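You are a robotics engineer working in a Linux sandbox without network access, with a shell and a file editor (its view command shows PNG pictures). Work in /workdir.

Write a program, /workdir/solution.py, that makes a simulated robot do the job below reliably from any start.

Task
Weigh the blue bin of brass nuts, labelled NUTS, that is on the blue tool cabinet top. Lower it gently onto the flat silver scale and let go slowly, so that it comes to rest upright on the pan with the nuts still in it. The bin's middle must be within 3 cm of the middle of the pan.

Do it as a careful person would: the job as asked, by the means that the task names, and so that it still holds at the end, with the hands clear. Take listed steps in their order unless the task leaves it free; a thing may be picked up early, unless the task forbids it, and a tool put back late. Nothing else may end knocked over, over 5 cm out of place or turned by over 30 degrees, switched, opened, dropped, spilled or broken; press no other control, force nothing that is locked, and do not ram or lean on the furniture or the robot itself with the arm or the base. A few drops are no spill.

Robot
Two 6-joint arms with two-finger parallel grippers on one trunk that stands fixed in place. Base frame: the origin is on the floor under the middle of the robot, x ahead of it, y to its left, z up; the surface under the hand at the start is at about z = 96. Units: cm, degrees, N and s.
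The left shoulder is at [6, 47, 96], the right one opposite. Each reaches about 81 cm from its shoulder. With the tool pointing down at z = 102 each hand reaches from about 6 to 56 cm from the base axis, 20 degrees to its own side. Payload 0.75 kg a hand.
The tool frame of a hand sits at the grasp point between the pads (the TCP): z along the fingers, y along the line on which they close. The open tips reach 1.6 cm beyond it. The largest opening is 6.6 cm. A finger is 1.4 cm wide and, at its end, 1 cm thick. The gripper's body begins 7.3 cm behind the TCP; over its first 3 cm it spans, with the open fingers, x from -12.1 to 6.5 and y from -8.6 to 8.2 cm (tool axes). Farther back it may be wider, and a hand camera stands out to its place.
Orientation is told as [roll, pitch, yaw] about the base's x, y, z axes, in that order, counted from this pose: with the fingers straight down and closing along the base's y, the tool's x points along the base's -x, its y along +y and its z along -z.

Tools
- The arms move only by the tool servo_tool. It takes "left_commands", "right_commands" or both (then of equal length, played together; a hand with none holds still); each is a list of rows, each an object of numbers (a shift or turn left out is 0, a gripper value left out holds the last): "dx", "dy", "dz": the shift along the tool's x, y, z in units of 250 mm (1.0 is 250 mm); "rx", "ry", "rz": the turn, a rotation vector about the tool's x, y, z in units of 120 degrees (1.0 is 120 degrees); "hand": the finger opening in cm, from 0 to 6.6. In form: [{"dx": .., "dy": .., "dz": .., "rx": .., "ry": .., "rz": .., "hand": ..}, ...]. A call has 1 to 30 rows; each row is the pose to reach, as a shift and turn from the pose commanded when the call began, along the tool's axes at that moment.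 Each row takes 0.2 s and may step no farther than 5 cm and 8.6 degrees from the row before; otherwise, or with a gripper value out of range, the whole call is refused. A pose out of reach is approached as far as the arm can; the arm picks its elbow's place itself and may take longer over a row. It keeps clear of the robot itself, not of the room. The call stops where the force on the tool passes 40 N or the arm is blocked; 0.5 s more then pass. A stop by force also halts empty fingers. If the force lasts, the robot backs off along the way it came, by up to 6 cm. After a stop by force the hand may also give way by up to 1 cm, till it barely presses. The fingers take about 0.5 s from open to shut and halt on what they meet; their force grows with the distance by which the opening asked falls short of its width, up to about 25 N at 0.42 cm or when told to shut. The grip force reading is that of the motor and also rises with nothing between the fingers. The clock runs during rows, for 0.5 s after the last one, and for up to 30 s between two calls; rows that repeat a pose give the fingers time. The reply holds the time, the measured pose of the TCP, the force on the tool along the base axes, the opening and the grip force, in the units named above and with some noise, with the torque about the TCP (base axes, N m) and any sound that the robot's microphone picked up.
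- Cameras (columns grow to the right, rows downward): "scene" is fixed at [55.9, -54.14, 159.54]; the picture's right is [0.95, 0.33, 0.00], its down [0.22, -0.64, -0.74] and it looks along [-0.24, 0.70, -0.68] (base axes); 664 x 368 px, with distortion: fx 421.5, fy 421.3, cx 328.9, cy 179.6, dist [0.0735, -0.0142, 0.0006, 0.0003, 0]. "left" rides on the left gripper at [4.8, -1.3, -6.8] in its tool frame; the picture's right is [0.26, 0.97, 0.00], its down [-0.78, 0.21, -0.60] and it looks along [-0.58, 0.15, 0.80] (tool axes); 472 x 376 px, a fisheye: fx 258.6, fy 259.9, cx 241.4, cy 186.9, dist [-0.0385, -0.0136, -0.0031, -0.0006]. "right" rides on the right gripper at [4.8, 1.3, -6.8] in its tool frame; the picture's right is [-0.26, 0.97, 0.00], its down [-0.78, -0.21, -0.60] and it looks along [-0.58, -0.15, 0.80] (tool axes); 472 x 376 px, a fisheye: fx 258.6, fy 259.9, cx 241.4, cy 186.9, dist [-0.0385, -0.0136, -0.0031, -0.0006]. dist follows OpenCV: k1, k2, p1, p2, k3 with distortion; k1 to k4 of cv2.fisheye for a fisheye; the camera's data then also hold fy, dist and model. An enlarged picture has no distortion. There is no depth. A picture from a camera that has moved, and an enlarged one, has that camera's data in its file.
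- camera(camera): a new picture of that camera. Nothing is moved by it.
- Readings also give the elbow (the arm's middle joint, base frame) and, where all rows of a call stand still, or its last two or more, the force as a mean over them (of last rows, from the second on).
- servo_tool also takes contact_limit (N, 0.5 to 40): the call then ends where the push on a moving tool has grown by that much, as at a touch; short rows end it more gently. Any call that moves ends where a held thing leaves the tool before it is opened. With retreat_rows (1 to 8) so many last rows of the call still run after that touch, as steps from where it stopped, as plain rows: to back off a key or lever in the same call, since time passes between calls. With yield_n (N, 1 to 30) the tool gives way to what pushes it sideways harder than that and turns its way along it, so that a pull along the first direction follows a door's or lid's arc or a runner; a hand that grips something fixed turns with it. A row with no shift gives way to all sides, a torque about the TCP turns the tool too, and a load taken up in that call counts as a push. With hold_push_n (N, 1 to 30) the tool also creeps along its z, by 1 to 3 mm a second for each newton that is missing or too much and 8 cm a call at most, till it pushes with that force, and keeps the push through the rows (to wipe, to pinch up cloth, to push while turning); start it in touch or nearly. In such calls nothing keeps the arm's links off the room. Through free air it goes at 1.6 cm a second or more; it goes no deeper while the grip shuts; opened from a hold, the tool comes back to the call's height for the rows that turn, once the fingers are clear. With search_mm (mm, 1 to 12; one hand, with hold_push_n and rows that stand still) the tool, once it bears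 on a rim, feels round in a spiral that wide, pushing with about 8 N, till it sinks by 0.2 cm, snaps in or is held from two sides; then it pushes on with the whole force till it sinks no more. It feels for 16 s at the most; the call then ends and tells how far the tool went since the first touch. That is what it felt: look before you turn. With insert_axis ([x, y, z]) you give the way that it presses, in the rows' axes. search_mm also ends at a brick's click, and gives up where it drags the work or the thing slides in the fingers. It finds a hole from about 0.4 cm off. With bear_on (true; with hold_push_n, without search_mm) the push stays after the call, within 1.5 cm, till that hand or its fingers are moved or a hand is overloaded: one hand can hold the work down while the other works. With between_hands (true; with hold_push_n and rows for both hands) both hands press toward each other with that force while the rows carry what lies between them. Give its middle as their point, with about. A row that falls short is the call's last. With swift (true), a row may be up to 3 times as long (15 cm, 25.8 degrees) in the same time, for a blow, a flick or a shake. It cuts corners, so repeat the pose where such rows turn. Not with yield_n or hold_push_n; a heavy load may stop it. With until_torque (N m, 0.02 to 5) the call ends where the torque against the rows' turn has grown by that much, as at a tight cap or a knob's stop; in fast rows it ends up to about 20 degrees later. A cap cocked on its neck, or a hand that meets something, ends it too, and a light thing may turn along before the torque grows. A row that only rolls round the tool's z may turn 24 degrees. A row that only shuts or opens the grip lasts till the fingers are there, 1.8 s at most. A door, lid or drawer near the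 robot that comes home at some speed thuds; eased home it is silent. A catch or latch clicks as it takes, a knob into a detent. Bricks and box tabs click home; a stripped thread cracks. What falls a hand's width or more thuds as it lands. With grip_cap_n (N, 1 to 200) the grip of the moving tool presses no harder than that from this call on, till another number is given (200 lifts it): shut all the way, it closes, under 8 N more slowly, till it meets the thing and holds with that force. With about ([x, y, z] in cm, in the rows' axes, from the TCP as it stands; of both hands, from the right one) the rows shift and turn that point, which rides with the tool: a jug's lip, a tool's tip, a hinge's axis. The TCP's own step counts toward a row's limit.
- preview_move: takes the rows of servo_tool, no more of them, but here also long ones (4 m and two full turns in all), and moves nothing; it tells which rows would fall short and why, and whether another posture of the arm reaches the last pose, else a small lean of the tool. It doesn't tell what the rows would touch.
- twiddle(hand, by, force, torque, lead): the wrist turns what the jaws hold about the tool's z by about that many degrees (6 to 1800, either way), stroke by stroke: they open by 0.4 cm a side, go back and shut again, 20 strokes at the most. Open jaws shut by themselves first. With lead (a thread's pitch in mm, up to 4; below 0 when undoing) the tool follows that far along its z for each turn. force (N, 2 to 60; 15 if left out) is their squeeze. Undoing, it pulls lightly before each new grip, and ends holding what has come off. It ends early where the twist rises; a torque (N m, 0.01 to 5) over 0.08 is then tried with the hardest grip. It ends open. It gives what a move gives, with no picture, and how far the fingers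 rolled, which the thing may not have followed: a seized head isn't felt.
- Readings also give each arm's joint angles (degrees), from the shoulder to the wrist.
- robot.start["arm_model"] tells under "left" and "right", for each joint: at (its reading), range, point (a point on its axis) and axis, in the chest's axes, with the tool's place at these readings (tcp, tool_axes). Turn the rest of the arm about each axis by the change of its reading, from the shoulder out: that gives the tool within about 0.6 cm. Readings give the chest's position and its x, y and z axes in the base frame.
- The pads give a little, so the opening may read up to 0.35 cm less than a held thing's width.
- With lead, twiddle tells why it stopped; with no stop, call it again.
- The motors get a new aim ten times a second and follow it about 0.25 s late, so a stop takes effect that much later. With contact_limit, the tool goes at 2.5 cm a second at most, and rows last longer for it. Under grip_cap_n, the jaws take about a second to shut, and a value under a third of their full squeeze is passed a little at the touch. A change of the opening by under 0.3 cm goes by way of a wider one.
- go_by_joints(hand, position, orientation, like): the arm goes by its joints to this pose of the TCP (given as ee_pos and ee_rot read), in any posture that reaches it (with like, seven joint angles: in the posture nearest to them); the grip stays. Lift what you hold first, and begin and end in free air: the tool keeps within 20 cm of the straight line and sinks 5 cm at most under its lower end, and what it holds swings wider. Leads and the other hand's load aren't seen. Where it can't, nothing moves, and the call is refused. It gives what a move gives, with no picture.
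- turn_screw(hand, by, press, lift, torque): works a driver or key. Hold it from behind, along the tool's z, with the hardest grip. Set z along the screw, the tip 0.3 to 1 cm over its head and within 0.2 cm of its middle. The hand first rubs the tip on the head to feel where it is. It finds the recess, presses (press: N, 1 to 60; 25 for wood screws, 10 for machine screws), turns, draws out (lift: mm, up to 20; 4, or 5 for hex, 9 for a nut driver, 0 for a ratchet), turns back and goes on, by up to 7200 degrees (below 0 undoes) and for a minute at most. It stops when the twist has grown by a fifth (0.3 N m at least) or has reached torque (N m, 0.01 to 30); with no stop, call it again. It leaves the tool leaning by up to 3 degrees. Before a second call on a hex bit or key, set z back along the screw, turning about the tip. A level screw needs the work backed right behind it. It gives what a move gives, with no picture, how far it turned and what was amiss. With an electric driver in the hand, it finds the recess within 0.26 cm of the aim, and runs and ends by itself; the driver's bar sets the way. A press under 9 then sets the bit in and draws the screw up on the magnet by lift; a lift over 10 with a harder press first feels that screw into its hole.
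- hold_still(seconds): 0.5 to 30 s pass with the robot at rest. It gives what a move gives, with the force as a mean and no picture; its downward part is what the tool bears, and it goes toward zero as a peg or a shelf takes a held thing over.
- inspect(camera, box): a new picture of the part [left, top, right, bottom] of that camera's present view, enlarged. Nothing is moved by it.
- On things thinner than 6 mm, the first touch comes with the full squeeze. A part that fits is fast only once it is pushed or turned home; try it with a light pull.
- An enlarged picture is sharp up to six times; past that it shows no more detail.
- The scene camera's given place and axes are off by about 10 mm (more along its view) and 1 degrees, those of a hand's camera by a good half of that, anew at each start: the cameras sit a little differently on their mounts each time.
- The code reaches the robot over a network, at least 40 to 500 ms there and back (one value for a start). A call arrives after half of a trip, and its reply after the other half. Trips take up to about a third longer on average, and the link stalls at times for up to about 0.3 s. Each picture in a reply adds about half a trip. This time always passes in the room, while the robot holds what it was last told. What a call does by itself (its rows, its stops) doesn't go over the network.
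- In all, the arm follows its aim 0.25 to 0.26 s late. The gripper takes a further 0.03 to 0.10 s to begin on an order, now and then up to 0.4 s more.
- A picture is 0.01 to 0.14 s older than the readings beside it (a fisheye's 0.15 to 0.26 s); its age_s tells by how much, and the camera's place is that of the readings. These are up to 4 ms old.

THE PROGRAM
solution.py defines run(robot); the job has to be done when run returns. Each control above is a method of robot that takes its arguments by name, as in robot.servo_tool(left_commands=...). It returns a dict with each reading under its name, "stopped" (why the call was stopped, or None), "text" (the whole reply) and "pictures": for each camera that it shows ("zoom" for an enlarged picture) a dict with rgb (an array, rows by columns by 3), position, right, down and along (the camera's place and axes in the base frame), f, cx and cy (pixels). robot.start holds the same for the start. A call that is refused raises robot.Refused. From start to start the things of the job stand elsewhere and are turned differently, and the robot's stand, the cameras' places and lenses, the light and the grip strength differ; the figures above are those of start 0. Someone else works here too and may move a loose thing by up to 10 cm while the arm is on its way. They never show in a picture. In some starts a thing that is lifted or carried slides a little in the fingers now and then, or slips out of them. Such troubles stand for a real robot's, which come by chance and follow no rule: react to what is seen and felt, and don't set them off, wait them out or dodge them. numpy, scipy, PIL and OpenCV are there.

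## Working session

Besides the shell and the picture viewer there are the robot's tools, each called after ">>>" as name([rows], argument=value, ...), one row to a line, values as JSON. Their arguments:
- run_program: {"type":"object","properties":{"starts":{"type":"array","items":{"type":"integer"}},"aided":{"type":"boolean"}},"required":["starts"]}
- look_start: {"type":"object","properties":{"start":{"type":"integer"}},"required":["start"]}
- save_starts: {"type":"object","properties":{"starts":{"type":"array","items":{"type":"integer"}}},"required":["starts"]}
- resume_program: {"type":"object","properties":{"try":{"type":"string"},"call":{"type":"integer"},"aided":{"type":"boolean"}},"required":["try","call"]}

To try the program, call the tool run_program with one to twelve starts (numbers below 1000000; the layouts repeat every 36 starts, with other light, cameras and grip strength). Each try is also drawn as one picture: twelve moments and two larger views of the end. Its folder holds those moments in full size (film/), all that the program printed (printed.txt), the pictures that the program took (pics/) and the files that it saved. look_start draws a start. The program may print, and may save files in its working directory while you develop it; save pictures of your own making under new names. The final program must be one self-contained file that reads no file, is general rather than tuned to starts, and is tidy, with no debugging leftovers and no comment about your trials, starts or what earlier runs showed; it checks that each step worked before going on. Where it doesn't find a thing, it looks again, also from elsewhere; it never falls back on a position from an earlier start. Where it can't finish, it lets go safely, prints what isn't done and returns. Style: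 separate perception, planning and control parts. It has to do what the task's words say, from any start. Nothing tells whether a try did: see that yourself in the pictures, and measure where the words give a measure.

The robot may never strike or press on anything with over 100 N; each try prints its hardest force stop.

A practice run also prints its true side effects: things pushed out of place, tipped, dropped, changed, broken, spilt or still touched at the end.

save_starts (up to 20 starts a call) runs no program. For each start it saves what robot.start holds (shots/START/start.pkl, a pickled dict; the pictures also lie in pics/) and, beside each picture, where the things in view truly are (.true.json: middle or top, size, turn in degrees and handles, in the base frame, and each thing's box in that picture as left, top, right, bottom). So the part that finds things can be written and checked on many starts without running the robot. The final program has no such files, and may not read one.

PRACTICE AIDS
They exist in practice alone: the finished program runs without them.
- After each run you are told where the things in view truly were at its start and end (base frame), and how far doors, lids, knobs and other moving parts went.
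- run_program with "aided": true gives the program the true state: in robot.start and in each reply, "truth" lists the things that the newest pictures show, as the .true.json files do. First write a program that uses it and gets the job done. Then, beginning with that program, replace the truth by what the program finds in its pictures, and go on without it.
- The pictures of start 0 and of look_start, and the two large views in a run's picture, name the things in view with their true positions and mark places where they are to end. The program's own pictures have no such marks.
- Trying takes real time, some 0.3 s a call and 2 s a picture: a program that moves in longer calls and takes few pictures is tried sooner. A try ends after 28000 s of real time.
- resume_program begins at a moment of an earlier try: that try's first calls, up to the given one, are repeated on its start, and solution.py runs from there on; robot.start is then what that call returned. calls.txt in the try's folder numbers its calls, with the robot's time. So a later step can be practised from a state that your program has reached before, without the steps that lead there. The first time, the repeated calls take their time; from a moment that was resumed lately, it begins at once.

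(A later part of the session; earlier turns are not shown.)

```bash
cd /workdir; cat src/30_planning.py src/40_control.py; cat dev/build.sh dev/wrap.py
```

```text
# ---------------------------------------------------------------- planning

SHOULDER = np.array([6.0, 47.0, 96.0])
LINK_LENGTH, WRIST_TO_TCP = 30.3, 20.0
REACH, WRIST_BEND = (25.0, 59.2), (20.0, 121.0)
DOWN = make_pose(rotation=np.diag([-1.0, 1.0, -1.0]))
CARRY_Z = PAN_Z + 2.0
STANDOFF = 7.0
LOWEST_LOOKOUT = 121.0
# Set down square, the bin would press the tare button; turned and shifted, its corner clears it.
LANDING = level_pose(0.4, 1.4, 0.0, -15.0)
PARKING_DISTANCE = 19.0
BOX = grid((-13, 0, 13), (-9, 9), (0, BIN_HEIGHT))


def skeleton(side, hand):
    """Shoulder, elbow, wrist and TCP of an arm whose hand has this pose."""
    shoulder = SHOULDER * [1, SIDES[side], 1]
    wrist = transform(hand, [0, 0, -WRIST_TO_TCP])
    along = unit(wrist - shoulder)
    rise = np.sqrt(max(LINK_LENGTH ** 2 - np.sum((wrist - shoulder) ** 2) / 4, 0))
    elbow = (shoulder + wrist) / 2 + rise * unit([0, 0, 1] - along * along[2])
    return np.array([shoulder, elbow, wrist, hand[:3, 3]])


def body(side, hand):
    """Points along an arm whose hand has this pose."""
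    joints = skeleton(side, hand)
    return np.linspace(joints[:-1], joints[1:], 7).reshape(-1, 3)


def reachable(side, hand):
    shoulder, elbow, wrist, tcp = skeleton(side, hand)
    return (REACH[0] < np.linalg.norm(wrist - shoulder) < REACH[1]
            and WRIST_BEND[0] < angle_between(wrist - elbow, tcp - wrist) < WRIST_BEND[1])


def within_reach(side, hand):
    """The pose, drawn toward the shoulder if the stretched arm would fall short of it."""
    shoulder, _, wrist, _ = skeleton(side, hand)
    excess = max(np.linalg.norm(wrist - shoulder) - REACH[1] - 1.0, 0)
    return shift(*(excess * unit(shoulder - wrist))) @ hand


def grip_on_wall(side, tilt):
    """The hand's pose in the bin's frame: astride the near end wall, leaning to its own side."""
    depth = np.interp(tilt, (45, 55), (2.3, 1.2))
    return (shift(-(BIN_LENGTH - BIN_WALL) / 2, 0, BIN_HEIGHT - depth)
            @ spin("XZ", (-SIDES[side] * tilt, -SIDES[side] * 90)) @ DOWN)


def plan_route(start, goal):
    """Level poses of the bin, just above the scale: up, in line with the goal, then across."""
    first = level_pose(*start[:2, 3], CARRY_Z, yaw_of(start))
    last = level_pose(*goal[:2, 3], CARRY_Z, yaw_of(goal))
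    corner = level_pose(last[0, 3], first[1, 3], CARRY_Z, yaw_of(start))
    route = [first]
    for end in (corner, last):
        begin, step = route[-1], difference(end, route[-1])
        count = int(np.ceil((size_of(step)[0] - 1.0) / 7.0))
        route += [advance(begin, step * k / count) for k in range(1, count + 1)]
    return route


def facing_away(pose):
    """The bin is alike at both ends: of its two poses, the one with x away from the robot."""
    return pose if pose[0, 0] >= 0 else pose @ spin("z", 180)


def corner_heights(pose):
    corners = grid((-1, 1), (-1, 1), (0,)) * [BIN_LENGTH / 2, BIN_WIDTH / 2, 0]
    return transform(pose, corners)[:, 2]


@dataclass
class Carry:
    side: str
    grip: np.ndarray
    start: np.ndarray
    goal: np.ndarray

    def sweep(self):
        """Points that the carrying arm passes through."""
        return np.concatenate([body(self.side, shift(z=rise) @ pose @ self.grip)
                               for pose in (self.start, self.goal) for rise in (0, STANDOFF)])


def plan_carry(start, goal):
    """The arm and grip that take the bin from start to goal with the least lean, if any."""
    poses = [start, goal, shift(z=STANDOFF - 1.0) @ start, *plan_route(start, goal)]
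    for tilt, side in itertools.product(range(15, 55, 3), SIDES):
        grip = grip_on_wall(side, tilt)
        if all(reachable(side, pose @ grip) for pose in poses):
            return Carry(side, grip, start, goal)
    return None


def plan_job(bin_pose, scale_pose):
    """A carry onto the pan or, if no one arm can do that, to a place beside the scale."""
    start = facing_away(bin_pose)
    carry = plan_carry(start, facing_away(scale_pose @ LANDING))
    if carry is None and abs(start[1, 3] - scale_pose[1, 3]) > PARKING_DISTANCE + 2:
        beside = scale_pose[1, 3] + np.copysign(PARKING_DISTANCE, start[1, 3] - scale_pose[1, 3])
        carry = plan_carry(start, level_pose(scale_pose[0, 3], beside, TABLE_Z, 0))
    return carry


def shaded(points, eye, arm):
    """The share of the points that an arm hides from eye."""
    lines = np.linspace(points, eye, 14)[1:]
    gaps = cdist(lines.reshape(-1, 3), arm).min(axis=1).reshape(lines.shape[:2]).min(axis=0)
    return np.clip((12 - gaps) / 5, 0, 1).mean()


@dataclass
class Lookouts:
    poses: dict
    targets: np.ndarray

    def suit(self, carry, targets):
        """Whether the free hand can watch this carry from its lookout without hindering it."""
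        watcher = OTHER[carry.side]
        room = cdist(body(watcher, self.poses[watcher]), carry.sweep()).min()
        return room > 18 and np.all(np.linalg.norm(targets - self.targets, axis=1) < (12, 5))


class Scout:
    """Chooses the poses from which the hands' cameras look at the bin and the scale."""

    def __init__(self, scene_eye, mounts):
        self.scene_eye, self.mounts = scene_eye, mounts

    def aim(self, side, eye, sights):
        """The hand's pose that best frames sights from eye, and the share framed."""
        angles = grid(SIDES[side] * np.arange(-100, 51, 10), range(-60, 11, 7))
        hands = Rotation.from_euler("ZY", angles, degrees=True).as_matrix() @ DOWN[:3, :3]
        mount = self.mounts[side]
        margins = clear_margin(side, (sights - eye) @ (hands @ mount[:3, :3]))
        framed = np.clip(margins / 0.12, 0, 1).mean(axis=1)
        for k in np.argsort(-framed)[:12]:
            hand = make_pose(eye - hands[k] @ mount[:3, 3], hands[k])
            if hand[2, 3] > LOWEST_LOOKOUT and reachable(side, hand):
                return hand, framed[k]
        return None, 0.0

    def lookout(self, side, targets, other_arm, farthest):
        """A near, steep view across the scene camera's, hiding nothing, clear of the other arm."""
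        weights = np.array([1, 2])
        sights = (np.repeat(targets, weights, axis=0)[:, None] + BOX).reshape(-1, 3)
        options = []
        across = SIDES[side] * np.arange(-18, 49, 6)
        for eye in grid(range(8, farthest + 1, 6), across, range(124, 143, 6)):
            hand, framed = self.aim(side, eye, sights)
            if hand is None:
                continue
            arm, rays = body(side, hand), eye - targets
            flaws = (np.linalg.norm(rays, axis=1) / 16
                     + np.maximum(angle_between(rays, [0, 0, 1]) - 40, 0) / 8
                     + np.maximum(45 - angle_between(rays, self.scene_eye - targets), 0) / 5)
            hidden = 1 - framed + shaded(sights, self.scene_eye, arm)
            hidden += 0.5 * shaded(sights, eye, other_arm)
            crowding = max(24 - cdist(arm, other_arm).min(), 0)
            options.append((weights @ flaws + 40 * hidden + 5 * crowding, hand))
        return min(options, key=lambda option: option[0])[1]

    def plan(self, targets, carry=None):
        """Lookouts for both hands: clear of the carry if one is planned, else well back."""
        holder, sweep, farthest = (carry.side, carry.sweep(), 44) if carry else ("left", [SHOULDER], 26)
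        watcher = OTHER[holder]
        poses = {watcher: self.lookout(watcher, targets, sweep, farthest)}
        poses[holder] = self.lookout(holder, targets, body(watcher, poses[watcher]), farthest)
        return Lookouts(poses, targets)


def faults(bin_pose, scale_pose):
    """What keeps the bin's place from being the one asked for."""
    x, y, z = transform(inverse(scale_pose), bin_pose[:3, 3])
    button = transform(inverse(bin_pose) @ scale_pose, BUTTON)
    beyond = np.maximum(np.abs(button[:2]) - [BIN_LENGTH / 2, BIN_WIDTH / 2], 0)
    checks = {
        "the bin does not stand upright on the pan": abs(z) > 0.8 or tilt_of(bin_pose) > 4,
        "the bin is not in the middle of the pan": np.hypot(x, y) > PAN_TOLERANCE - 0.4,
        "the bin stands on the tare button": np.linalg.norm(beyond) < BUTTON_RADIUS / 2,
    }
    return [fault for fault, applies in checks.items() if applies]


# ----------------------------------------------------------------- control

# Gaits: the longest row and the longest stretch between two readings of the hand's pose.
TRAVEL, CAREFUL, CREEP = (3.5, 100.0), (1.2, 2.5), (0.2, 1.0)
NUDGE = np.repeat([0.4, 0.8], 3)
WIDE_OPEN, ON_WALL = 6.6, (0.1, 0.9)
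GRIP_SAG, LANDING_PITCH, HOP = 3.0, 1.0, 2.5
SEARCH_SPOTS = ((46, 0), (46, 35), (46, -35))
ATTEMPTS = 12


class Link:
    """The robot, with the readings of its latest reply."""

    def __init__(self, robot):
        self.robot, self.readings = robot, dict(robot.start)

    def call(self, control, **arguments):
        try:
            reply = getattr(self.robot, control)(**arguments)
        except self.robot.Refused as refusal:
            raise Setback(f"{control} was refused ({refusal})") from refusal
        self.readings.update(reply)
        return reply

    def view(self, camera, box):
        if box is None:
            return View(camera, self.call("camera", camera=camera)["pictures"][camera])
        return View(camera, self.call("inspect", camera=camera, box=box)["pictures"]["zoom"])


class Arm:
    """One arm. Its joints are soft, so every move is reckoned from the measured pose."""

    def __init__(self, link, side):
        self.link, self.side = link, side
        self.aim = self.pose

    def reading(self, name):
        return self.link.readings[f"{self.side}_{name}"]

    @property
    def pose(self):
        return shift(*self.reading("ee_pos")) @ spin("xyz", self.reading("ee_rot")) @ DOWN

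    @property
    def holding(self):
        return ON_WALL[0] < self.reading("width") < ON_WALL[1]

    def play(self, aims, openings):
        rows = []
        for aim, opening in zip(aims, openings):
            values = difference(inverse(self.aim) @ aim, np.eye(4)) / np.repeat([25, 120], 3)
            rows.append(dict(zip(("dx", "dy", "dz", "rx", "ry", "rz"), values.tolist())))
            if opening is not None:
                rows[-1]["hand"] = float(opening)
        reply = self.link.call("servo_tool", **{f"{self.side}_commands": rows})
        if reply["stopped"]:
            self.aim = self.pose
            raise Setback(f"the {self.side} arm was stopped ({reply['stopped']})")
        self.aim = aims[-1]

    def nudge(self, step, gait):
        """Changes the aim by step, or by as much of it as the gait allows, easing in and out."""
        pace, stride = gait
        distance, angle = size_of(step)
        step = step / max(distance / stride, angle / (3 * stride), 1)
        step = difference(within_reach(self.side, advance(self.aim, step)), self.aim)
        distance, angle = size_of(step)
        count = int(np.pi / 2 * max(distance / pace, angle / min(3 * pace, 5.5))) + 1
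        parts = (1 - np.cos(np.linspace(0, np.pi, count + 1)[1:])) / 2
        aims = [advance(self.aim, step * part) for part in (*parts, 1.0)]
        for first in range(0, len(aims), 30):
            self.play(aims[first:first + 30], itertools.repeat(None))

    def move(self, goal, gait, tolerance=(3.0, 6.0), corrections=4):
        """Goes to goal and corrects what is left, until it is within tolerance (cm, degrees)."""
        strides = int(size_of(difference(goal, self.pose))[0] / gait[1]) + 1
        for _ in range(strides + corrections):
            if near(goal, self.pose, tolerance):
                return
            self.nudge(difference(goal, self.pose), gait)

    def set_fingers(self, *openings):
        self.play([self.aim] * len(openings), openings)

    def pinch(self):
        """Shuts the fingers slowly, so that they do not jerk the bin."""
        self.set_fingers(*np.linspace(WIDE_OPEN, 0, 19)[1:], 0, 0)

    def release(self):
        """Eases the grip first, then opens slowly."""
        self.set_fingers(*np.repeat([0.32, 0.65, 1.0], 4), *np.linspace(1.4, WIDE_OPEN, 14))

    def touch_down(self, goal=None, step=0.4):
        """Sinks toward goal, or straight down, until the hand stops following; then eases off."""
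        line = self.pose if goal is None else goal
        followed, slack = self.aim, 7
        for _ in range(40):
            height = self.pose[2, 3]
            correction = np.clip(0.5 * difference(line, self.pose), -NUDGE, NUDGE)
            correction[2] = -step
            self.nudge(correction, CREEP)
            slack -= 1
            if height - self.pose[2, 3] > 0.4 * step:
                followed, slack = self.aim, 2
            if slack == 0:
                self.nudge(difference(followed, self.aim), CREEP)
                return
        raise Setback("nothing bore the bin as it was lowered")

    def withdraw(self):
        """Draws the open fingers straight up out of the bin."""
        self.move(shift(z=STANDOFF) @ self.pose, CAREFUL, (1.0, 3.0), corrections=2)


class Job:
    """Looks, carries the bin and looks again, until it stands on the pan."""

    def __init__(self, robot):
        self.link = Link(robot)
        self.arms = {side: Arm(self.link, side) for side in SIDES}
        views = {camera: View(camera, picture)
                 for camera, picture in robot.start["pictures"].items()}
        self.lenses = {camera: view.lens for camera, view in views.items()}
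        self.scene_pose = views["scene"].pose
        self.mounts = {side: inverse(arm.pose) @ views[side].pose for side, arm in self.arms.items()}
        self.scout = Scout(self.scene_pose[:3, 3], self.mounts)
        self.tracker = Tracker()
        self.lookouts = self.lookouts_for(*self.tracker.interpret(list(views.values()))[0])
        self.in_hand = None
        self.dropped = False
        self.undone = ["the bin has not been found"]

    def lookouts_for(self, *things):
        poses = [thing.pose for thing in things]
        return self.scout.plan(np.array(poses)[:, :3, 3], plan_job(*poses))

    def frame(self, camera, targets):
        """The box of this camera's picture to enlarge on targets, if any."""
        if targets is None:
            return None
        pose, margin = self.scene_pose, 3.0
        if camera in SIDES:
            pose, margin = self.arms[camera].pose @ self.mounts[camera], 6.0
        sights = (targets[:, None] + BOX * [1.15, 1.3, 1]).reshape(-1, 3)
        return self.lenses[camera].box(transform(inverse(pose), sights), margin)

    def look(self, sides, targets=None):
        """Pictures from these hands and from the scene camera."""
        return [self.link.view(camera, self.frame(camera, targets)) for camera in (*sides, "scene")]

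    def take_lookouts(self):
        """Sends first the hand whose lookout lies farther from the other hand."""
        def room(side):
            return size_of(difference(self.lookouts.poses[side], self.arms[OTHER[side]].pose))[0]

        for side in sorted(SIDES, key=room, reverse=True):
            self.arms[side].move(self.lookouts.poses[side], TRAVEL)

    def survey(self):
        """Finds the bin and the scale, from other lookouts if need be."""
        self.take_lookouts()
        if self.tracker.survey(self.look(SIDES, self.lookouts.targets)):
            return
        for x, y in SEARCH_SPOTS:
            self.lookouts = self.scout.plan(np.array([(x, y + 12, PAN_Z), (x, y - 12, PAN_Z)]))
            self.take_lookouts()
            if self.tracker.survey(self.look(SIDES)):
                return
        raise Setback("the bin and the scale were not both found")

    def watch(self, carry, expected, resting=False):
        """The bin's pose as the free hand and the scene camera see it. The goal keeps its
        place on the scale, should that be moved."""
        scale = self.tracker.scale
        targets = np.array([expected[:3, 3], scale.pose[:3, 3]])
        views = self.look([OTHER[carry.side]], targets)
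        if not self.tracker.follow(views, expected, self.arms[carry.side].pose, resting):
            raise Setback("the bin is out of sight")
        carry.goal = self.tracker.scale.pose @ inverse(scale.pose) @ carry.goal
        return facing_away(self.tracker.bin.pose)

    def grasp(self, arm, carry):
        hand, goal = carry.start @ carry.grip, carry.goal
        for rise, gait, tolerance in ((STANDOFF, TRAVEL, (0.6, 2.0)), (0.0, CAREFUL, (0.35, 1.5))):
            arm.move(shift(z=rise) @ hand, gait, tolerance)
            if not near(self.watch(carry, carry.start, resting=True), carry.start, (1.2, 5.0)):
                raise Setback("the bin has been moved")
            if not near(goal, carry.goal, (1.2, 5.0)):
                raise Setback("the scale has been moved")
        if not near(hand, arm.pose, (1.2, 5.0)):
            raise Setback("the hand did not get to the bin's wall")
        arm.pinch()
        if not arm.holding:
            raise Setback("the fingers missed the bin's wall")
        seen = self.watch(carry, carry.start, resting=True)
        self.in_hand, self.dropped = inverse(arm.pose) @ seen @ spin("y", GRIP_SAG), False

    def check_hold(self, arm, carry, resting=False):
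        """Sees how the bin hangs in the hand now, and returns its pose."""
        if not arm.holding:
            raise Setback("the bin has slipped out")
        expected = arm.pose @ self.in_hand
        seen = self.watch(carry, expected, resting)
        trust = 0.6 if near(seen, expected, (1.0, 4.0)) and not resting else 1.0
        self.in_hand = inverse(arm.pose) @ advance(expected, trust * difference(seen, expected))
        if not near(seen @ carry.grip, arm.pose, (3.5, 22.0)):
            raise Setback("the bin has slid too far in the fingers")
        return seen

    def steer(self, arm, carry, pose):
        """Brings the held bin to pose, until it is seen near it with no corner hanging low."""
        for _ in range(4):
            arm.move(pose @ inverse(self.in_hand), CAREFUL, (0.6, 1.5), corrections=3)
            seen = self.check_hold(arm, carry)
            if near(seen, pose, (1.2, 4.0)) and corner_heights(seen).min() > PAN_Z + 1.0:
                return
        raise Setback("the bin could not be kept on its route")

    def convey(self, arm, carry):
        route = plan_route(carry.start, carry.goal)
        self.steer(arm, carry, route[0])
        while len(route) > 1:
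            self.steer(arm, carry, route[1])
            route = plan_route(route[1], carry.goal)

    def set_down(self, arm, carry):
        """Lowers the bin and lets go, once it is seen to sit flat at the goal."""
        for tolerance in (0.6, 0.7, 0.8, 1.0):
            arm.touch_down(carry.goal @ spin("y", LANDING_PITCH) @ inverse(self.in_hand))
            seen = self.check_hold(arm, carry, resting=True)
            if near(seen, carry.goal, (tolerance, 4 * tolerance)) and tilt_of(seen) < 1.0:
                arm.release()
                self.in_hand = None
                arm.withdraw()
                return
            arm.move(shift(z=HOP) @ carry.goal @ inverse(self.in_hand), CREEP, (0.6, 1.5))
        raise Setback("the bin could not be seated at its goal")

    def let_go(self):
        """Sets down whatever a hand holds and brings the hands up clear of it."""
        if self.in_hand is not None:
            self.in_hand, self.dropped = None, not any(arm.holding for arm in self.arms.values())
        for arm in self.arms.values():
            steps = [arm.touch_down] if arm.holding else []
            if arm.reading("width") < WIDE_OPEN - 1:
                steps.append(arm.release)
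            if arm.pose[2, 3] < CARRY_Z + BIN_HEIGHT + 2:
                steps.append(arm.withdraw)
            for step in steps:
                try:
                    step()
                except Setback as setback:
                    print(f"While letting go: {setback}.")

    def in_place(self):
        """Looks at the bin and notes what is not done; returns whether it can stay as it is."""
        self.survey()
        self.undone = faults(self.tracker.bin.pose, self.tracker.scale.pose)
        if self.dropped:
            self.undone.append("the bin slipped out and has not been set down gently since")
        if self.undone:
            return False
        if not shows_nuts(self.tracker.bin.pose, self.tracker.calibrated.values()):
            self.undone.append("no nuts are seen in the bin")
        return True

    def move_bin(self):
        carry = plan_job(self.tracker.bin.pose, self.tracker.scale.pose)
        if carry is None:
            raise Setback("neither arm can carry the bin from where it stands")
        if not self.lookouts.suit(carry, self.tracker.places()):
            self.lookouts = self.lookouts_for(self.tracker.bin, self.tracker.scale)
            return
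        arm = self.arms[carry.side]
        self.grasp(arm, carry)
        self.convey(arm, carry)
        self.set_down(arm, carry)

    def run(self):
        for attempts_left in range(ATTEMPTS, -1, -1):
            try:
                if self.in_place() or attempts_left == 0:
                    break
                self.move_bin()
            except Setback as setback:
                print(f"Setback: {setback}.")
                self.let_go()
        if self.undone:
            print(f"Not done: {'; '.join(self.undone)}.")
        else:
            print("The bin stands on the pan with its nuts, and the hands are clear.")


def run(robot):
    Job(robot).run()
cd /workdir; if [ "$1" = final ]; then cat src/*.py > solution.py; else cat src/*.py dev/wrap.py > solution.py; fi; python3 -m pyflakes solution.py 2>/dev/null; wc -l solution.py


# ---- development logging (not part of the final program)
import pickle, time, traceback
np.set_printoptions(suppress=True, linewidth=220, precision=2)
LOG, REC, T0 = [], [], time.time()
def _thing(r, name):
    for t in r.get('truth', []):
        if t['name'] == name: return t
def _fmt(p):
    return '%s %s' % (p[:3, 3].round(2), Rotation.from_matrix(p[:3, :3]).as_euler('xyz', degrees=True).round(1))
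TRUTH = {}
def _truth():
    b, p = TRUTH.get('blue parts bin'), TRUTH.get('kitchen scale pan')
    return (b and (b['centre'], round(b['yaw'] + 90), b['tilt'], b['foot_top_z'][0])), (p and (p['top'], round(p['yaw'] + 90)))
_call = Link.call
def call(self, control, **kw):
    r = _call(self, control, **kw)
    for t in r.get('truth', []): TRUTH[t['name']] = t
    if control == 'servo_tool':
        k = list(kw)[0].split('_')[0]
        ex = [l for l in r['text'].split('\n') if not l.startswith(('left', 'right', 'chest', 'time'))]
        LOG.append(f"  {r['time']} {k[0]} n{len(kw[k + '_commands'])} {r[k + '_ee_pos']} {r[k + '_ee_rot']} w {r[k + '_width']} {r[k + '_finger_force']} T {_truth()[0]} {ex or ''}")
    return r
Link.call = call
_play = Arm.play
def play(self, aims, openings):
    _play(self, aims, openings); LOG[-1] += f' lag {difference(self.aim, self.pose).round(1)} F {self.reading("force")}'
Arm.play = play
_vi = View.__init__
def vi(self, camera, picture):
    _vi(self, camera, picture); self.picture = picture
View.__init__ = vi
FREE = []
_settled = settled
def settled(pose):
    FREE.append(' free ' + _fmt(pose)); return _settled(pose)
def _spy(name):
    f = getattr(Tracker, name)
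    def g(self, views, *a):
        t = time.process_time(); ok = f(self, views, *a)
        if name == 'survey' and ok: views = list(self.calibrated.values())
        REC.append(dict(kind=name, pics=[(v.camera, v.picture) for v in views], poses=[v.pose for v in views], args=a, ok=ok, truth=dict(TRUTH), bin=self.bin and self.bin.pose, scale=self.scale and self.scale.pose))
        line = f"#{len(REC) - 1} {name} ok={ok} {time.process_time() - t:.1f}s"
        if self.bin:
            rel = inverse(self.scale.pose) @ self.bin.pose
            line += f" bin {_fmt(self.bin.pose)} scale {self.scale.pose[:2, 3].round(2)} {yaw_of(self.scale.pose):.1f} sup {np.array([self.bin.support([v]) for v in views])} {np.array([self.scale.support([v]) for v in views])}"
            b, p = _truth()
            if b and p:
                tr = transform(inverse(level_pose(*p[0], p[1])), b[0])
                line += f" ERR {(transform(rel, [0, 0, 4.4]) - tr).round(2)} {yaw_of(rel) - b[1] + p[1]:.1f} {tilt_of(rel) - b[2]:.1f} pan {p}"
        LOG.append(line + FREE.pop() if FREE else line); FREE.clear()
        return ok
    setattr(Tracker, name, g)
_spy('survey'); _spy('follow')
def _mark(cls, name):
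    f = getattr(cls, name)
    def g(self, *a, **k):
        LOG.append(f'== {name}' + (f' {a[1].side} tilt {tilt_of(a[1].grip @ DOWN):.0f} goal {_fmt(a[1].goal)}' if name == 'grasp' else ''))
        try: return f(self, *a, **k)
        except Setback as e:
            LOG.append(f'!! {name}: {e}'); raise
    setattr(cls, name, g)
for n in ('survey', 'grasp', 'convey', 'set_down', 'let_go'): _mark(Job, n)
for n in ('touch_down', 'release', 'withdraw', 'pinch'): _mark(Arm, n)
_run = run
def run(robot):
    for t in robot.start.get('truth', []): TRUTH[t['name']] = t
    try: _run(robot)
    finally:
        open('log.txt', 'w').write('\n'.join(LOG) + f'\nreal {time.time() - T0:.0f}s\n')
        pickle.dump(REC, open('rec.pkl', 'wb'))
```

```bash
cd /workdir; for r in 012_start26 012_start9; do echo "=== $r"; sed -E 's/ scale \[[^]]*\] [-0-9.]+//; s/ pan \(.*\)//; s/follow ok=True [0-9.]+s //; s/ free.*//' runs/$r/log.txt | cut -c1-190; done; ls runs/012_start26; cat runs/012_start26/printed.txt
```

```text
=== 012_start26
== survey
  6.2 r n10 [26.91, -48.02, 131.68] [0.0, -25.3, 9.8] w 6.6 0.1 T ([55.7, -46.6, 100.4], 0, 0, 96.0)  lag [ 0.3  0.   0.1 -0.1  0.3  0.2] F [-5.5, 3.0, -20.8]
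  12.9 l n30 [39.37, 3.63, 124.09] [0.0, -58.8, -89.6] w 6.58 0.1 T ([55.7, -46.6, 100.4], 0, 0, 96.0)  lag [-0.1  0.1  0.7 -1.3 -0.  -0.4] F [-19.6, 15.5, -18.4]
  13.8 l n1 [39.37, 3.62, 124.12] [0.0, -58.8, -89.7] w 6.58 0.1 T ([55.7, -46.6, 100.4], 0, 0, 96.0)  lag [-0.1  0.1  0.6 -1.3 -0.  -0.3] F [-17.6, 14.3, -16.1]
#0 survey ok=True 2.9s bin [ 56.02 -46.82  96.  ] [ 0.   0.  -0.2] sup [0.98 0.98 0.98] [0.22 0.93 1.  ] ERR [0.12 0.12 0.  ] 0.2 0.0
== grasp right tilt 15 goal [ 47.29 -62.78  97.8 ] [ -0.   -0.  -15.4]
  23.5 r n25 [44.48, -46.78, 109.5] [0.2, -15.1, 89.8] w 6.6 0.0 T ([55.7, -46.6, 100.4], 0, 0, 96.0)  lag [ 0.2  0.   0.  -0.5 -0.2  0.2] F [-14.9, 1.6, -8.0]
#1 bin [ 56.02 -46.83  96.  ] [ 0.   0.  -0.2] sup [0.96 0.86] [0.2 1. ] ERR [0.12 0.11 0.  ] 0.1 0.0
  26.8 r n5 [44.75, -46.77, 107.16] [0.0, -15.2, 89.8] w 6.6 0.0 T ([55.7, -46.6, 100.4], 0, 0, 96.0)  lag [-0.   0.  -0.2 -0.6 -0.   0.2] F [6.6, -1.5, 7.2]
  28.5 r n5 [44.65, -46.85, 104.43] [0.4, -14.8, 89.9] w 6.6 0.1 T ([55.7, -46.6, 100.4], 0, 0, 96.0)  lag [-0.1  0.1  0.1 -0.3 -0.4  0. ] F [9.7, -2.4, 5.6]
  30.0 r n4 [44.51, -46.73, 102.27] [0.4, -14.7, 89.6] w 6.6 0.0 T ([55.7, -46.6, 100.4], 0, 0, 96.0)  lag [-0.2  0.   0.3 -0.  -0.8  0.2] F [11.6, -2.0, 4.6]
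#2 bin [ 56.03 -46.83  96.  ] [ 0.   0.  -0.2] sup [0.83 0.79] [0.19 1.  ] ERR [0.14 0.11 0.  ] 0.2 0.0
== pinch
  40.9 r n20 [44.44, -46.72, 102.15] [0.2, -14.9, 89.8] w 0.57 5.4 T ([55.8, -46.6, 100.4], 0, 0, 96.0)  lag [-0.1  0.   0.4 -0.2 -0.6  0. ] F [5.3, 0.5, 0.1]
#3 bin [ 56.18 -46.83  96.01] [0.  0.  0.1] sup [0.86 0.84] [0.18 1.  ] ERR [0.18 0.11 0.01] 0.4 0.0
== convey
  44.8 r n5 [44.08, -46.68, 103.81] [-0.9, -15.1, 90.0] w 0.28 33.0 T ([55.4, -46.5, 100.9], 1, 2, 96.0)  lag [-0.1  0.   1.2 -0.4 -1.9 -0.1] F [3.0, -0.9, -9.1]
  46.1 r n3 [44.04, -46.69, 104.85] [-1.9, -14.9, 90.0] w 0.25 33.1 T ([55.4, -46.6, 102.1], 1, 2, 97.3)  lag [-0.2  0.   1.7 -0.5 -2.8  0.1] F [5.6, -0.4, -8.6]
#4 bin [ 55.56 -46.81  97.69] [-0.4  1.6  0.3] sup [0.87 0.89] [0.23 1.  ] ERR [ 0.09  0.16 -0.01] -0.3 -0.3
  48.8 r n4 [44.33, -46.69, 106.62] [-3.6, -14.9, 89.8] w 0.25 33.5 T ([55.8, -46.7, 104.1], 0, 0, 99.7)  lag [-0.2  0.1  1.7 -0.1 -2.8  0.2] F [1.2, 0.3, -12.3]
#5 bin [ 56.09 -46.93  99.79] [-0.4  0.  -0.5] sup [0.87 0.9 ] [0.24 1.  ] ERR [ 0.1   0.14 -0.01] -0.1 0.4
  52.0 r n5 [42.0, -46.7, 107.08] [-4.2, -15.5, 90.1] w 0.25 33.1 T ([53.4, -46.7, 104.7], 0, 1, 100.1)  lag [-0.4  0.1  1.3 -0.5 -2.3  0.2] F [17.9, -1.8, 4.1]
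  53.5 r n4 [39.94, -46.65, 106.76] [-4.1, -15.2, 90.3] w 0.25 33.3 T ([51.3, -46.6, 104.3], 0, 0, 99.8)  lag [-0.4  0.1  1.1 -0.4 -1.8  0.1] F [16.7, -3.0, 4.4]
#6 bin [ 51.62 -46.82 100.01] [-0.3 -0.4 -0.1] sup [0.88 0.9 ] [0.16 1.  ] ERR [0.09 0.12 0.11] 0.3 0.5
  56.7 r n5 [37.6, -46.56, 106.98] [-4.1, -15.1, 90.0] w 0.25 33.1 T ([49.0, -46.6, 104.6], 0, 0, 100.1)  lag [-0.6 -0.   0.8 -0.2 -1.6  0.3] F [16.4, -0.6, 2.0]
  58.2 r n4 [35.49, -46.77, 106.85] [-4.0, -15.3, 90.2] w 0.25 32.2 T ([46.9, -46.8, 104.4], 0, 0, 99.9)  lag [-0.5  0.1  0.6 -0.  -1.2  0.3] F [15.6, -1.9, 2.0]
#7 bin [ 47.17 -46.96 100.05] [-0.3 -0.3  0.1] sup [0.78 0.87] [0.11 1.  ] ERR [0.05 0.14 0.05] 0.4 0.4
  61.3 r n5 [35.23, -49.17, 106.87] [-4.0, -15.6, 87.2] w 0.25 33.2 T ([46.6, -49.8, 104.4], -3, 1, 99.9)  lag [-0.1 -0.   0.5 -0.2 -1.   0.2] F [-0.7, 2.5, -7.0]
  62.8 r n4 [35.28, -50.8, 106.83] [-4.2, -15.6, 85.0] w 0.25 33.1 T ([46.6, -51.8, 104.4], -5, 1, 99.8)  lag [ 0.3 -0.2  0.3 -0.3 -0.5  0.2] F [-11.9, 4.9, -8.9]
#8 bin [ 46.83 -52.12 100.07] [-0.1 -0.3 -5.5] sup [0.88 0.49] [0.22 0.65] ERR [0.05 0.07 0.07] -0.2 -0.7
  65.9 r n5 [35.75, -53.32, 106.8] [-4.1, -15.6, 82.4] w 0.25 32.8 T ([47.0, -54.9, 104.3], -8, 1, 99.8)  lag [ 0.2 -0.1  0.2 -0.3 -0.4  0.1] F [-9.3, 4.5, -9.8]
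  67.4 r n4 [35.83, -55.24, 106.47] [-3.6, -15.8, 79.8] w 0.25 33.6 T ([46.9, -57.3, 103.9], -10, 1, 99.4)  lag [ 0.3 -0.1  0.4 -0.5 -0.5  0.2] F [-10.5, 7.2, -10.2]
#9 bin [ 47.19 -57.63  99.51] [ -0.    0.3 -10.5] sup [0.88 0.73] [0.36 0.53] ERR [ 0.08 -0.04  0.01] -0.1 -0.7
  70.5 r n5 [35.93, -57.66, 106.67] [-3.7, -15.7, 77.2] w 0.25 33.2 T ([46.9, -60.2, 104.1], -13, 1, 99.6)  lag [ 0.4 -0.2  0.3 -0.5 -0.6 -0. ] F [-11.1, 6.7, -8.3]
  72.1 r n4 [36.16, -59.5, 106.67] [-3.8, -15.8, 74.9] w 0.25 33.3 T ([47.1, -62.4, 104.1], -15, 1, 99.6)  lag [ 0.3 -0.1  0.3 -0.6 -0.6  0.1] F [-11.6, 8.8, -9.5]
#10 bin [ 47.43 -63.13  99.72] [  0.2  -0.1 -15.2] sup [0.88 0.56] [0.57 0.34] ERR [ 0.22 -0.45 -0.08] 0.2 -0.8
== set_down
== touch_down
  75.2 r n5 [36.3, -59.6, 106.48] [-3.6, -15.7, 74.6] w 0.25 33.0 T ([47.2, -62.6, 103.9], -15, 1, 99.4)  lag [ 0.2  0.1  0.1 -0.5 -0.3  0.3] F [-3.2, 0.7, -0.5]
  77.0 r n5 [36.33, -59.46, 106.12] [-3.5, -15.8, 74.7] w 0.25 32.6 T ([47.2, -62.4, 103.6], -15, 1, 99.0)  lag [ 0.2  0.1  0.  -0.5  0.1  0.2] F [2.3, -2.7, 4.0]
  78.7 r n5 [36.34, -59.35, 105.83] [-3.3, -15.6, 74.8] w 0.25 33.0 T ([47.2, -62.3, 103.2], -15, 1, 98.6)  lag [ 0.1  0.1 -0.1 -0.3  0.2  0.1] F [0.3, -2.4, 4.6]
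  80.5 r n5 [36.24, -59.28, 105.45] [-2.8, -15.8, 74.5] w 0.25 33.1 T ([47.1, -62.2, 102.7], -15, 1, 98.0)  lag [ 0.1  0.  -0.1 -0.5  0.1  0.2] F [2.2, -2.2, 3.7]
  82.2 r n5 [36.34, -59.35, 105.15] [-2.9, -15.7, 74.4] w 0.25 33.2 T ([47.2, -62.3, 102.5], -15, 1, 97.8)  lag [ 0.   0.1 -0.2 -0.5  0.2  0.3] F [-0.3, -1.0, 4.6]
  83.9 r n5 [36.43, -59.36, 104.77] [-3.1, -15.6, 74.4] w 0.25 32.5 T ([47.3, -62.3, 102.3], -15, 1, 97.8)  lag [-0.1  0.1 -0.2 -0.3  0.4  0.5] F [5.3, -3.3, 7.1]
  85.7 r n5 [36.45, -59.33, 104.65] [-3.2, -15.5, 74.5] w 0.25 32.8 T ([47.3, -62.3, 102.2], -15, 0, 97.8)  lag [-0.3  0.2 -0.5 -0.1  0.7  0.5] F [3.8, -3.4, 12.0]
  87.4 r n5 [36.46, -59.32, 104.64] [-3.9, -15.4, 74.7] w 0.25 33.3 T ([47.3, -62.3, 102.2], -15, 0, 97.8)  lag [-0.4  0.2 -0.9  0.3  1.5  0.6] F [9.2, -7.0, 23.4]
  89.7 r n8 [36.29, -59.26, 104.73] [-3.2, -15.5, 74.8] w 0.25 32.8 T ([47.2, -62.1, 102.2], -15, 0, 97.8)  lag [-0.   0.  -0.2 -0.2  0.5  0.1] F [-9.8, 6.1, -6.5]
#11 bin [ 47.66 -62.65  97.8 ] [ -0.   -0.  -15.1] sup [0.85 0.58] [0.42 0.35] ERR [ 0.37 -0.26  0.  ] 0.2 0.0
== release
  97.2 r n26 [36.29, -59.24, 104.71] [-3.0, -15.6, 74.9] w 6.6 0.1 T ([47.2, -62.2, 102.2], -15, 0, 97.8)  lag [-0.   0.  -0.1 -0.4  0.3 -0. ] F [-3.8, 3.4, -1.2]
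== withdraw
  98.9 r n5 [36.21, -59.17, 106.72] [-2.5, -15.8, 75.0] w 6.6 0.0 T ([47.2, -62.2, 102.2], -15, 0, 97.8)  lag [ 0.1 -0.   0.3 -0.7 -0.1 -0.3] F [-8.3, 5.7, -8.3]
  100.6 r n5 [36.15, -59.29, 109.33] [-2.7, -15.7, 75.0] w 6.6 0.0 T ([47.2, -62.2, 102.2], -15, 0, 97.8)  lag [ 0.2  0.   0.2 -0.7 -0.1 -0.3] F [-10.2, 6.6, -9.4]
  102.3 r n5 [36.26, -59.18, 111.92] [-3.4, -15.4, 74.8] w 6.6 0.1 T ([47.2, -62.2, 102.2], -15, 0, 97.8)  lag [ 0.2 -0.   0.  -0.4  0.2 -0.1] F [-11.5, 6.4, -10.9]
== survey
  107.1 r n20 [27.17, -48.21, 131.89] [0.5, -25.0, 9.5] w 6.6 0.0 T ([47.2, -62.2, 102.2], -15, 0, 97.8)  lag [ 0.3  0.2 -0.1 -0.4  0.4  0.2] F [-7.1, -1.2, -19.8]
#12 survey ok=True 3.3s bin [ 47.74 -62.6   97.8 ] [ -0.   -0.  -14.8] sup [0.89 0.86 0.55] [0.32 0.32 0.35] ERR [ 0.45 -0.11  0.  ] 0.6 0.0
real 223s
=== 012_start9
== survey
  6.4 r n14 [15.05, -21.5, 132.83] [-0.1, -32.4, 29.8] w 6.59 0.1 T ([43.6, 4.9, 100.4], 0, 0, 96.0)  lag [ 0.2  0.3 -0.1 -0.1  0.4  0.3] F [2.0, -10.0, -19.7]
  11.8 l n24 [14.82, 1.44, 128.15] [1.5, -45.6, -40.8] w 6.63 0.1 T ([43.6, 4.9, 100.4], 0, 0, 96.0)  lag [ 0.2  0.3  0.5 -1.   0.3 -0.2] F [2.2, 22.1, -23.5]
#0 survey ok=True 2.2s bin [43.58  6.15 96.  ] [0.  0.  0.1] sup [1.   0.88 1.  ] [1.   1.   0.96] ERR [ 0.5  -0.02  0.  ] -0.2 0.0
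== survey
  20.8 l n23 [44.16, 39.96, 125.35] [-2.3, -60.2, -98.3] w 6.63 0.0 T ([43.6, 4.9, 100.4], 0, 0, 96.0)  lag [-0.1 -0.  -0.1 -0.2 -0.2 -0.1] F [-12.5, -4.5, -10.2]
  24.1 r n14 [23.29, -36.6, 124.39] [-0.7, -11.7, 70.0] w 6.59 0.0 T ([43.6, 4.9, 100.4], 0, 0, 96.0)  lag [ 0.1  0.2 -0.4 -0.9  1.   0.3] F [-0.1, 1.1, 4.7]
#1 survey ok=True 2.8s bin [43.55  6.15 96.  ] [ 0.   0.  -0.3] sup [0.82 0.9  1.  ] [0.78 0.89 0.95] ERR [ 0.47 -0.01 -0.  ] -0.5 0.0
== grasp right tilt 30 goal [ 41.82 -28.44  97.8 ] [  0.   -0.  -14.8]
  32.2 r n22 [32.34, 6.36, 109.02] [0.3, -28.5, 89.8] w 6.59 0.1 T ([43.6, 4.9, 100.4], 0, 0, 96.0)  lag [-0.3  0.   0.1  0.3  0.3  0.3] F [-14.5, -23.8, -13.0]
  33.2 r n2 [32.1, 6.53, 107.61] [1.3, -28.2, 89.0] w 6.59 0.1 T ([43.6, 4.9, 100.4], 0, 0, 96.0)  lag [-0.4 -0.3  2.   2.1 -0.9  0.4] F [17.7, 27.0, 11.8]
  34.1 r n2 [31.93, 6.4, 109.47] [-0.3, -30.2, 90.0] w 6.59 0.0 T ([43.6, 4.9, 100.4], 0, 0, 96.0)  lag [-0.4 -0.5  2.   1.9 -0.6  0.3] F [15.6, 25.6, 11.5]
#2 bin [43.55  6.14 96.  ] [ 0.   0.  -0.3] sup [0.82 0.94] [0.62 0.47] ERR [ 0.47 -0.03 -0.  ] -0.5 0.0
  36.8 r n5 [31.76, 6.16, 107.08] [-0.3, -30.2, 90.1] w 6.59 0.0 T ([43.6, 4.9, 100.4], 0, 0, 96.0)  lag [-0.2 -0.3  1.9  1.8 -0.5  0.2] F [15.2, 26.2, 9.8]
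  38.3 r n5 [31.7, 6.21, 104.63] [0.2, -30.2, 89.9] w 6.59 0.2 T ([43.6, 4.9, 100.4], 0, 0, 96.0)  lag [-0.  -0.4  1.8  1.7 -0.8  0. ] F [13.3, 23.6, 6.7]
  39.7 r n4 [31.89, 6.05, 102.74] [-0.1, -30.1, 90.1] w 6.59 0.1 T ([43.6, 4.9, 100.4], 0, 0, 96.0)  lag [ 0.  -0.2  1.6  1.6 -0.7 -0.3] F [11.7, 22.1, 5.6]
#3 bin [43.54  6.14 96.  ] [ 0.   0.  -0.1] sup [0.6  0.84] [0.53 0.53] ERR [ 0.46 -0.03 -0.  ] -0.4 0.0
== pinch
  45.6 r n20 [32.09, 5.89, 103.01] [-1.2, -30.0, 91.0] w 0.48 27.9 T ([43.5, 4.9, 100.5], 1, 1, 96.0)  lag [-0.2 -0.   1.3  1.7  0.2 -0.6] F [5.1, 9.8, 2.6]
#4 bin [43.51  6.02 96.  ] [0.  0.  0.9] sup [0.64 0.87] [0.41 0.53] ERR [ 0.53 -0.14 -0.1 ] -0.3 -1.0
== convey
  48.1 r n5 [31.85, 6.19, 105.04] [-2.4, -29.8, 89.7] w 0.27 21.5 T ([42.9, 4.7, 101.6], -2, 5, 96.1)  lag [-0.2 -0.1  1.8  1.9 -1.1  0.4] F [-4.0, -7.9, -9.7]
  49.2 r n3 [31.89, 6.3, 106.26] [-4.4, -29.9, 91.1] w 0.27 21.4 T ([43.1, 4.9, 103.1], -1, 4, 97.9)  lag [-0.3 -0.1  1.7  2.  -1.3  0.8] F [-6.6, -11.5, -13.3]
#5 bin [42.75  6.14 98.71] [ 0.2  3.3 -1. ] sup [0.73 0.88] [0.39 0.62] ERR [ 0.43 -0.04 -0.09] -0.2 -0.7
  51.1 r n3 [32.26, 6.35, 106.27] [-7.9, -29.2, 94.0] w 0.27 20.7 T ([43.6, 5.1, 103.7], 0, 1, 99.0)  lag [-0.3 -0.2  2.2  2.3 -1.5  0.5] F [8.2, 14.6, 1.5]
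#6 bin [43.56  6.3  99.24] [-0.5  0.4 -0.2] sup [0.74 0.87] [0.27 0.61] ERR [ 0.51 -0.03 -0.06] -0.4 -0.4
  53.5 r n4 [30.43, 6.27, 106.3] [-8.5, -29.3, 94.2] w 0.27 21.3 T ([41.9, 5.0, 103.8], 0, 1, 99.3)  lag [-0.2 -0.3  2.6  2.5 -1.3  0.4] F [9.2, 16.7, 1.8]
#7 bin [41.8   6.16 99.36] [-0.5 -0.  -0.6] sup [0.74 0.87] [0.24 0.49] ERR [ 0.42 -0.05 -0.04] -0.9 -0.5
  56.0 r n5 [30.21, 3.9, 106.71] [-8.5, -29.6, 93.2] w 0.27 21.4 T ([41.6, 2.4, 104.1], -2, 1, 99.6)  lag [ 0.  -0.5  2.3  2.4 -1.4  0.3] F [11.1, 23.5, 4.7]
  57.6 r n5 [30.56, 1.36, 106.8] [-8.4, -29.7, 92.3] w 0.27 21.4 T ([41.9, -0.3, 104.2], -3, 0, 99.7)  lag [-0.1 -0.4  2.3  2.3 -1.5  0.1] F [11.2, 20.1, 4.1]
  59.0 r n4 [30.43, -0.26, 107.03] [-8.5, -29.9, 91.4] w 0.27 21.1 T ([41.8, -2.1, 104.5], -4, 0, 100.0)  lag [-0.1 -0.3  2.   2.2 -1.5  0.2] F [10.0, 19.4, 3.7]
#8 bin [ 41.67  -0.89 100.01] [-0.   0.1 -3.7] sup [0.82 0.88] [0.   0.42] ERR [ 0.36 -0.04 -0.09] 0.1 0.1
  61.3 r n5 [30.5, -2.81, 107.19] [-8.6, -30.2, 90.3] w 0.27 21.4 T ([41.8, -4.8, 104.6], -5, 0, 100.2)  lag [-0.1 -0.3  1.7  1.8 -1.4  0.4] F [10.3, 17.9, 3.5]
  62.8 r n5 [30.49, -5.36, 106.97] [-8.5, -30.1, 89.4] w 0.27 21.0 T ([41.8, -7.5, 104.4], -6, 0, 99.9)  lag [-0.  -0.2  1.7  1.6 -1.5  0.3] F [10.2, 16.1, 3.3]
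  64.0 r n3 [30.68, -6.63, 106.83] [-8.6, -29.8, 89.1] w 0.27 21.5 T ([41.9, -8.9, 104.3], -6, 0, 99.9)  lag [-0.1 -0.2  1.6  1.7 -1.4  0.1] F [9.9, 16.5, 2.7]
#9 bin [41.8  -7.69 99.82] [-0.1  0.  -6.4] sup [0.8  0.89] [0.   0.32] ERR [ 0.36 -0.04 -0.08] -0.6 0.1
  66.3 r n5 [30.61, -9.2, 107.04] [-8.7, -29.7, 87.8] w 0.27 21.6 T ([41.8, -11.7, 104.5], -8, 0, 100.1)  lag [-0.1 -0.1  1.4  1.8 -1.4  0.4] F [9.9, 13.8, 2.5]
  67.9 r n5 [30.73, -11.58, 107.09] [-8.7, -30.1, 87.1] w 0.27 21.2 T ([41.9, -14.1, 104.6], -8, 0, 100.1)  lag [-0.1 -0.2  1.2  1.5 -1.3  0.2] F [9.7, 12.1, 2.9]
  69.1 r n3 [30.64, -12.92, 106.86] [-8.3, -29.9, 86.0] w 0.27 21.7 T ([41.7, -15.6, 104.3], -9, 0, 99.8)  lag [-0.  -0.3  1.1  1.4 -1.6  0.4] F [10.3, 12.4, 3.6]
#10 bin [ 41.52 -14.48  99.81] [ 0.2  0.2 -9.4] sup [0.79 0.89] [0.   0.28] ERR [ 0.28 -0.16 -0.09] -0.6 0.3
  71.4 r n5 [30.66, -15.55, 107.05] [-8.6, -30.2, 85.1] w 0.27 21.9 T ([41.7, -18.4, 104.5], -10, 1, 100.1)  lag [ 0.  -0.2  0.9  1.  -1.4  0.4] F [10.5, 11.8, 1.7]
  72.9 r n5 [31.01, -17.86, 106.87] [-8.8, -30.0, 84.5] w 0.27 21.1 T ([42.1, -20.8, 104.4], -11, 1, 99.9)  lag [-0.1 -0.4  0.9  0.9 -1.2  0.1] F [8.4, 9.3, -2.6]
  74.5 r n4 [30.93, -19.52, 106.98] [-8.5, -29.8, 83.2] w 0.27 21.1 T ([41.9, -22.6, 104.5], -12, 1, 100.0)  lag [-0.2 -0.3  0.8  0.8 -1.3  0.4] F [9.3, 9.6, 1.7]
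#11 bin [ 41.65 -21.47 100.04] [  0.6  -0.  -12.3] sup [0.89 0.89] [0.23 0.31] ERR [ 0.15 -0.17 -0.06] -0.5 -0.4
  76.9 r n5 [31.03, -22.06, 106.79] [-8.3, -30.1, 82.1] w 0.27 21.5 T ([42.0, -25.2, 104.3], -13, 1, 99.8)  lag [-0.2 -0.2  0.9  0.4 -1.4  0.5] F [10.6, 10.0, 0.7]
  78.5 r n5 [31.03, -24.63, 106.87] [-8.3, -29.5, 81.2] w 0.27 21.4 T ([41.9, -28.0, 104.5], -14, 1, 100.0)  lag [-0.1 -0.1  0.8  0.5 -1.5  0.4] F [7.6, 8.9, -1.4]
  79.6 r n3 [31.15, -25.91, 106.99] [-8.8, -29.6, 80.9] w 0.27 21.5 T ([42.1, -29.3, 104.7], -14, 1, 100.1)  lag [-0.1 -0.1  0.5  0.3 -1.2  0.3] F [8.8, 8.5, 0.8]
#12 bin [ 41.9  -28.28 100.19] [  0.9  -0.6 -14.5] sup [0.85 0.89] [0.61 0.61] ERR [ 0.12 -0.3  -0.12] -0.7 0.1
== set_down
== touch_down
  82.0 r n5 [31.14, -26.1, 106.78] [-8.2, -29.7, 80.3] w 0.27 21.5 T ([42.0, -29.5, 104.4], -15, 1, 99.9)  lag [-0.   0.   0.4  0.  -0.9  0.5] F [6.4, 3.8, 3.7]
  83.6 r n5 [31.13, -26.11, 106.75] [-8.2, -29.7, 80.4] w 0.27 21.4 T ([42.0, -29.5, 104.4], -15, 1, 99.8)  lag [ 0.1  0.1 -0.  -0.2 -0.4  0.5] F [-1.1, -1.2, -0.6]
  85.2 r n5 [31.15, -26.02, 106.48] [-7.9, -29.4, 80.4] w 0.27 20.9 T ([42.0, -29.4, 104.1], -14, 1, 99.6)  lag [ 0.1  0.1 -0.1 -0.1 -0.1  0.3] F [-1.5, -2.0, 0.6]
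  86.8 r n5 [31.06, -25.93, 106.22] [-7.8, -29.4, 80.3] w 0.27 21.1 T ([41.9, -29.3, 103.8], -14, 1, 99.3)  lag [ 0.3  0.1 -0.3 -0.2  0.2  0.3] F [-0.4, 0.8, 3.2]
  88.3 r n5 [31.27, -25.94, 105.79] [-7.0, -29.4, 79.6] w 0.27 21.0 T ([42.1, -29.4, 103.2], -15, 1, 98.6)  lag [ 0.2  0.1 -0.3 -0.4 -0.2  0.6] F [0.2, -2.2, 3.6]
  89.9 r n5 [31.31, -25.92, 105.33] [-7.0, -29.3, 80.0] w 0.27 21.6 T ([42.2, -29.3, 102.8], -15, 1, 98.1)  lag [ 0.1  0.1 -0.2 -0.5 -0.2  0.3] F [-1.9, 0.1, 0.8]
  91.5 r n5 [31.34, -25.94, 104.9] [-7.1, -29.4, 79.9] w 0.27 21.6 T ([42.2, -29.3, 102.4], -15, 1, 97.8)  lag [ 0.1  0.1 -0.2 -0.7 -0.1  0.3] F [-0.3, -0.6, 4.2]
  93.0 r n5 [31.39, -26.01, 104.67] [-7.2, -29.1, 80.1] w 0.27 21.3 T ([42.3, -29.4, 102.3], -14, 0, 97.8)  lag [ 0.   0.1 -0.3 -0.5  0.   0.1] F [-1.8, -1.1, 4.4]
  94.6 r n5 [31.41, -25.94, 104.59] [-7.5, -29.3, 80.2] w 0.27 21.4 T ([42.3, -29.3, 102.2], -14, 0, 97.8)  lag [-0.1  0.1 -0.7 -0.6  0.4  0.1] F [5.4, 0.1, 13.9]
  96.1 r n5 [31.46, -25.82, 104.58] [-7.9, -30.0, 80.1] w 0.27 21.8 T ([42.4, -29.3, 102.2], -15, 0, 97.8)  lag [-0.2 -0.  -1.  -1.3  1.1  0.3] F [6.2, -0.4, 18.0]
  98.3 r n8 [31.41, -25.83, 104.59] [-7.6, -29.8, 79.9] w 0.27 21.3 T ([42.3, -29.3, 102.2], -15, 0, 97.8)  lag [-0.  -0.  -0.3 -1.1  0.5  0.5] F [-5.5, -3.8, -4.6]
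#13 bin [ 42.02 -28.11  97.79] [  0.   0. -15.] sup [0.84 0.89] [0.39 0.43] ERR [ 0.1  -0.07 -0.01] -0.3 0.0
== release
  105.2 r n26 [31.33, -25.89, 104.4] [-7.5, -28.9, 80.6] w 6.59 0.1 T ([42.3, -29.3, 102.2], -15, 0, 97.8)  lag [ 0.1  0.  -0.1 -0.2  0.2 -0.2] F [-5.1, -2.6, -2.3]
== withdraw
  106.8 r n5 [31.37, -25.83, 106.64] [-7.0, -28.5, 80.5] w 6.59 0.2 T ([42.3, -29.3, 102.2], -15, 0, 97.8)  lag [ 0.  -0.   0.2  0.1 -0.3 -0.4] F [-5.1, -2.9, -6.7]
  108.3 r n5 [31.42, -25.91, 108.77] [-6.5, -28.5, 80.1] w 6.59 0.0 T ([42.3, -29.3, 102.2], -15, 0, 97.8)  lag [-0.   0.   0.6  0.2 -0.9 -0.3] F [-1.1, 1.5, -8.8]
  109.9 r n5 [31.5, -26.0, 111.26] [-7.5, -28.6, 80.3] w 6.59 0.0 T ([42.3, -29.3, 102.2], -15, 0, 97.8)  lag [-0.2  0.1  0.6  0.5 -0.9  0. ] F [1.6, 0.2, -8.7]
== survey
  112.5 r n10 [22.69, -36.9, 124.9] [-0.9, -12.6, 70.5] w 6.59 0.1 T ([42.3, -29.3, 102.2], -15, 0, 97.8)  lag [ 0.3  0.3 -0.1 -0.9  0.4 -0.1] F [-5.7, 0.2, -13.9]
#14 survey ok=True 3.6s bin [ 42.07 -28.2   97.79] [  0.    0.  -14.7] sup [0.92 0.5  1.  ] [0.31 0.55 0.45] ERR [ 0.16 -0.16 -0.01] 0.1 0.0
real 246s
calls.txt
film
film.png
log.txt
pics
printed.txt
rec.pkl
solution.py
The bin stands on the pan with its nuts, and the hands are clear.
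```

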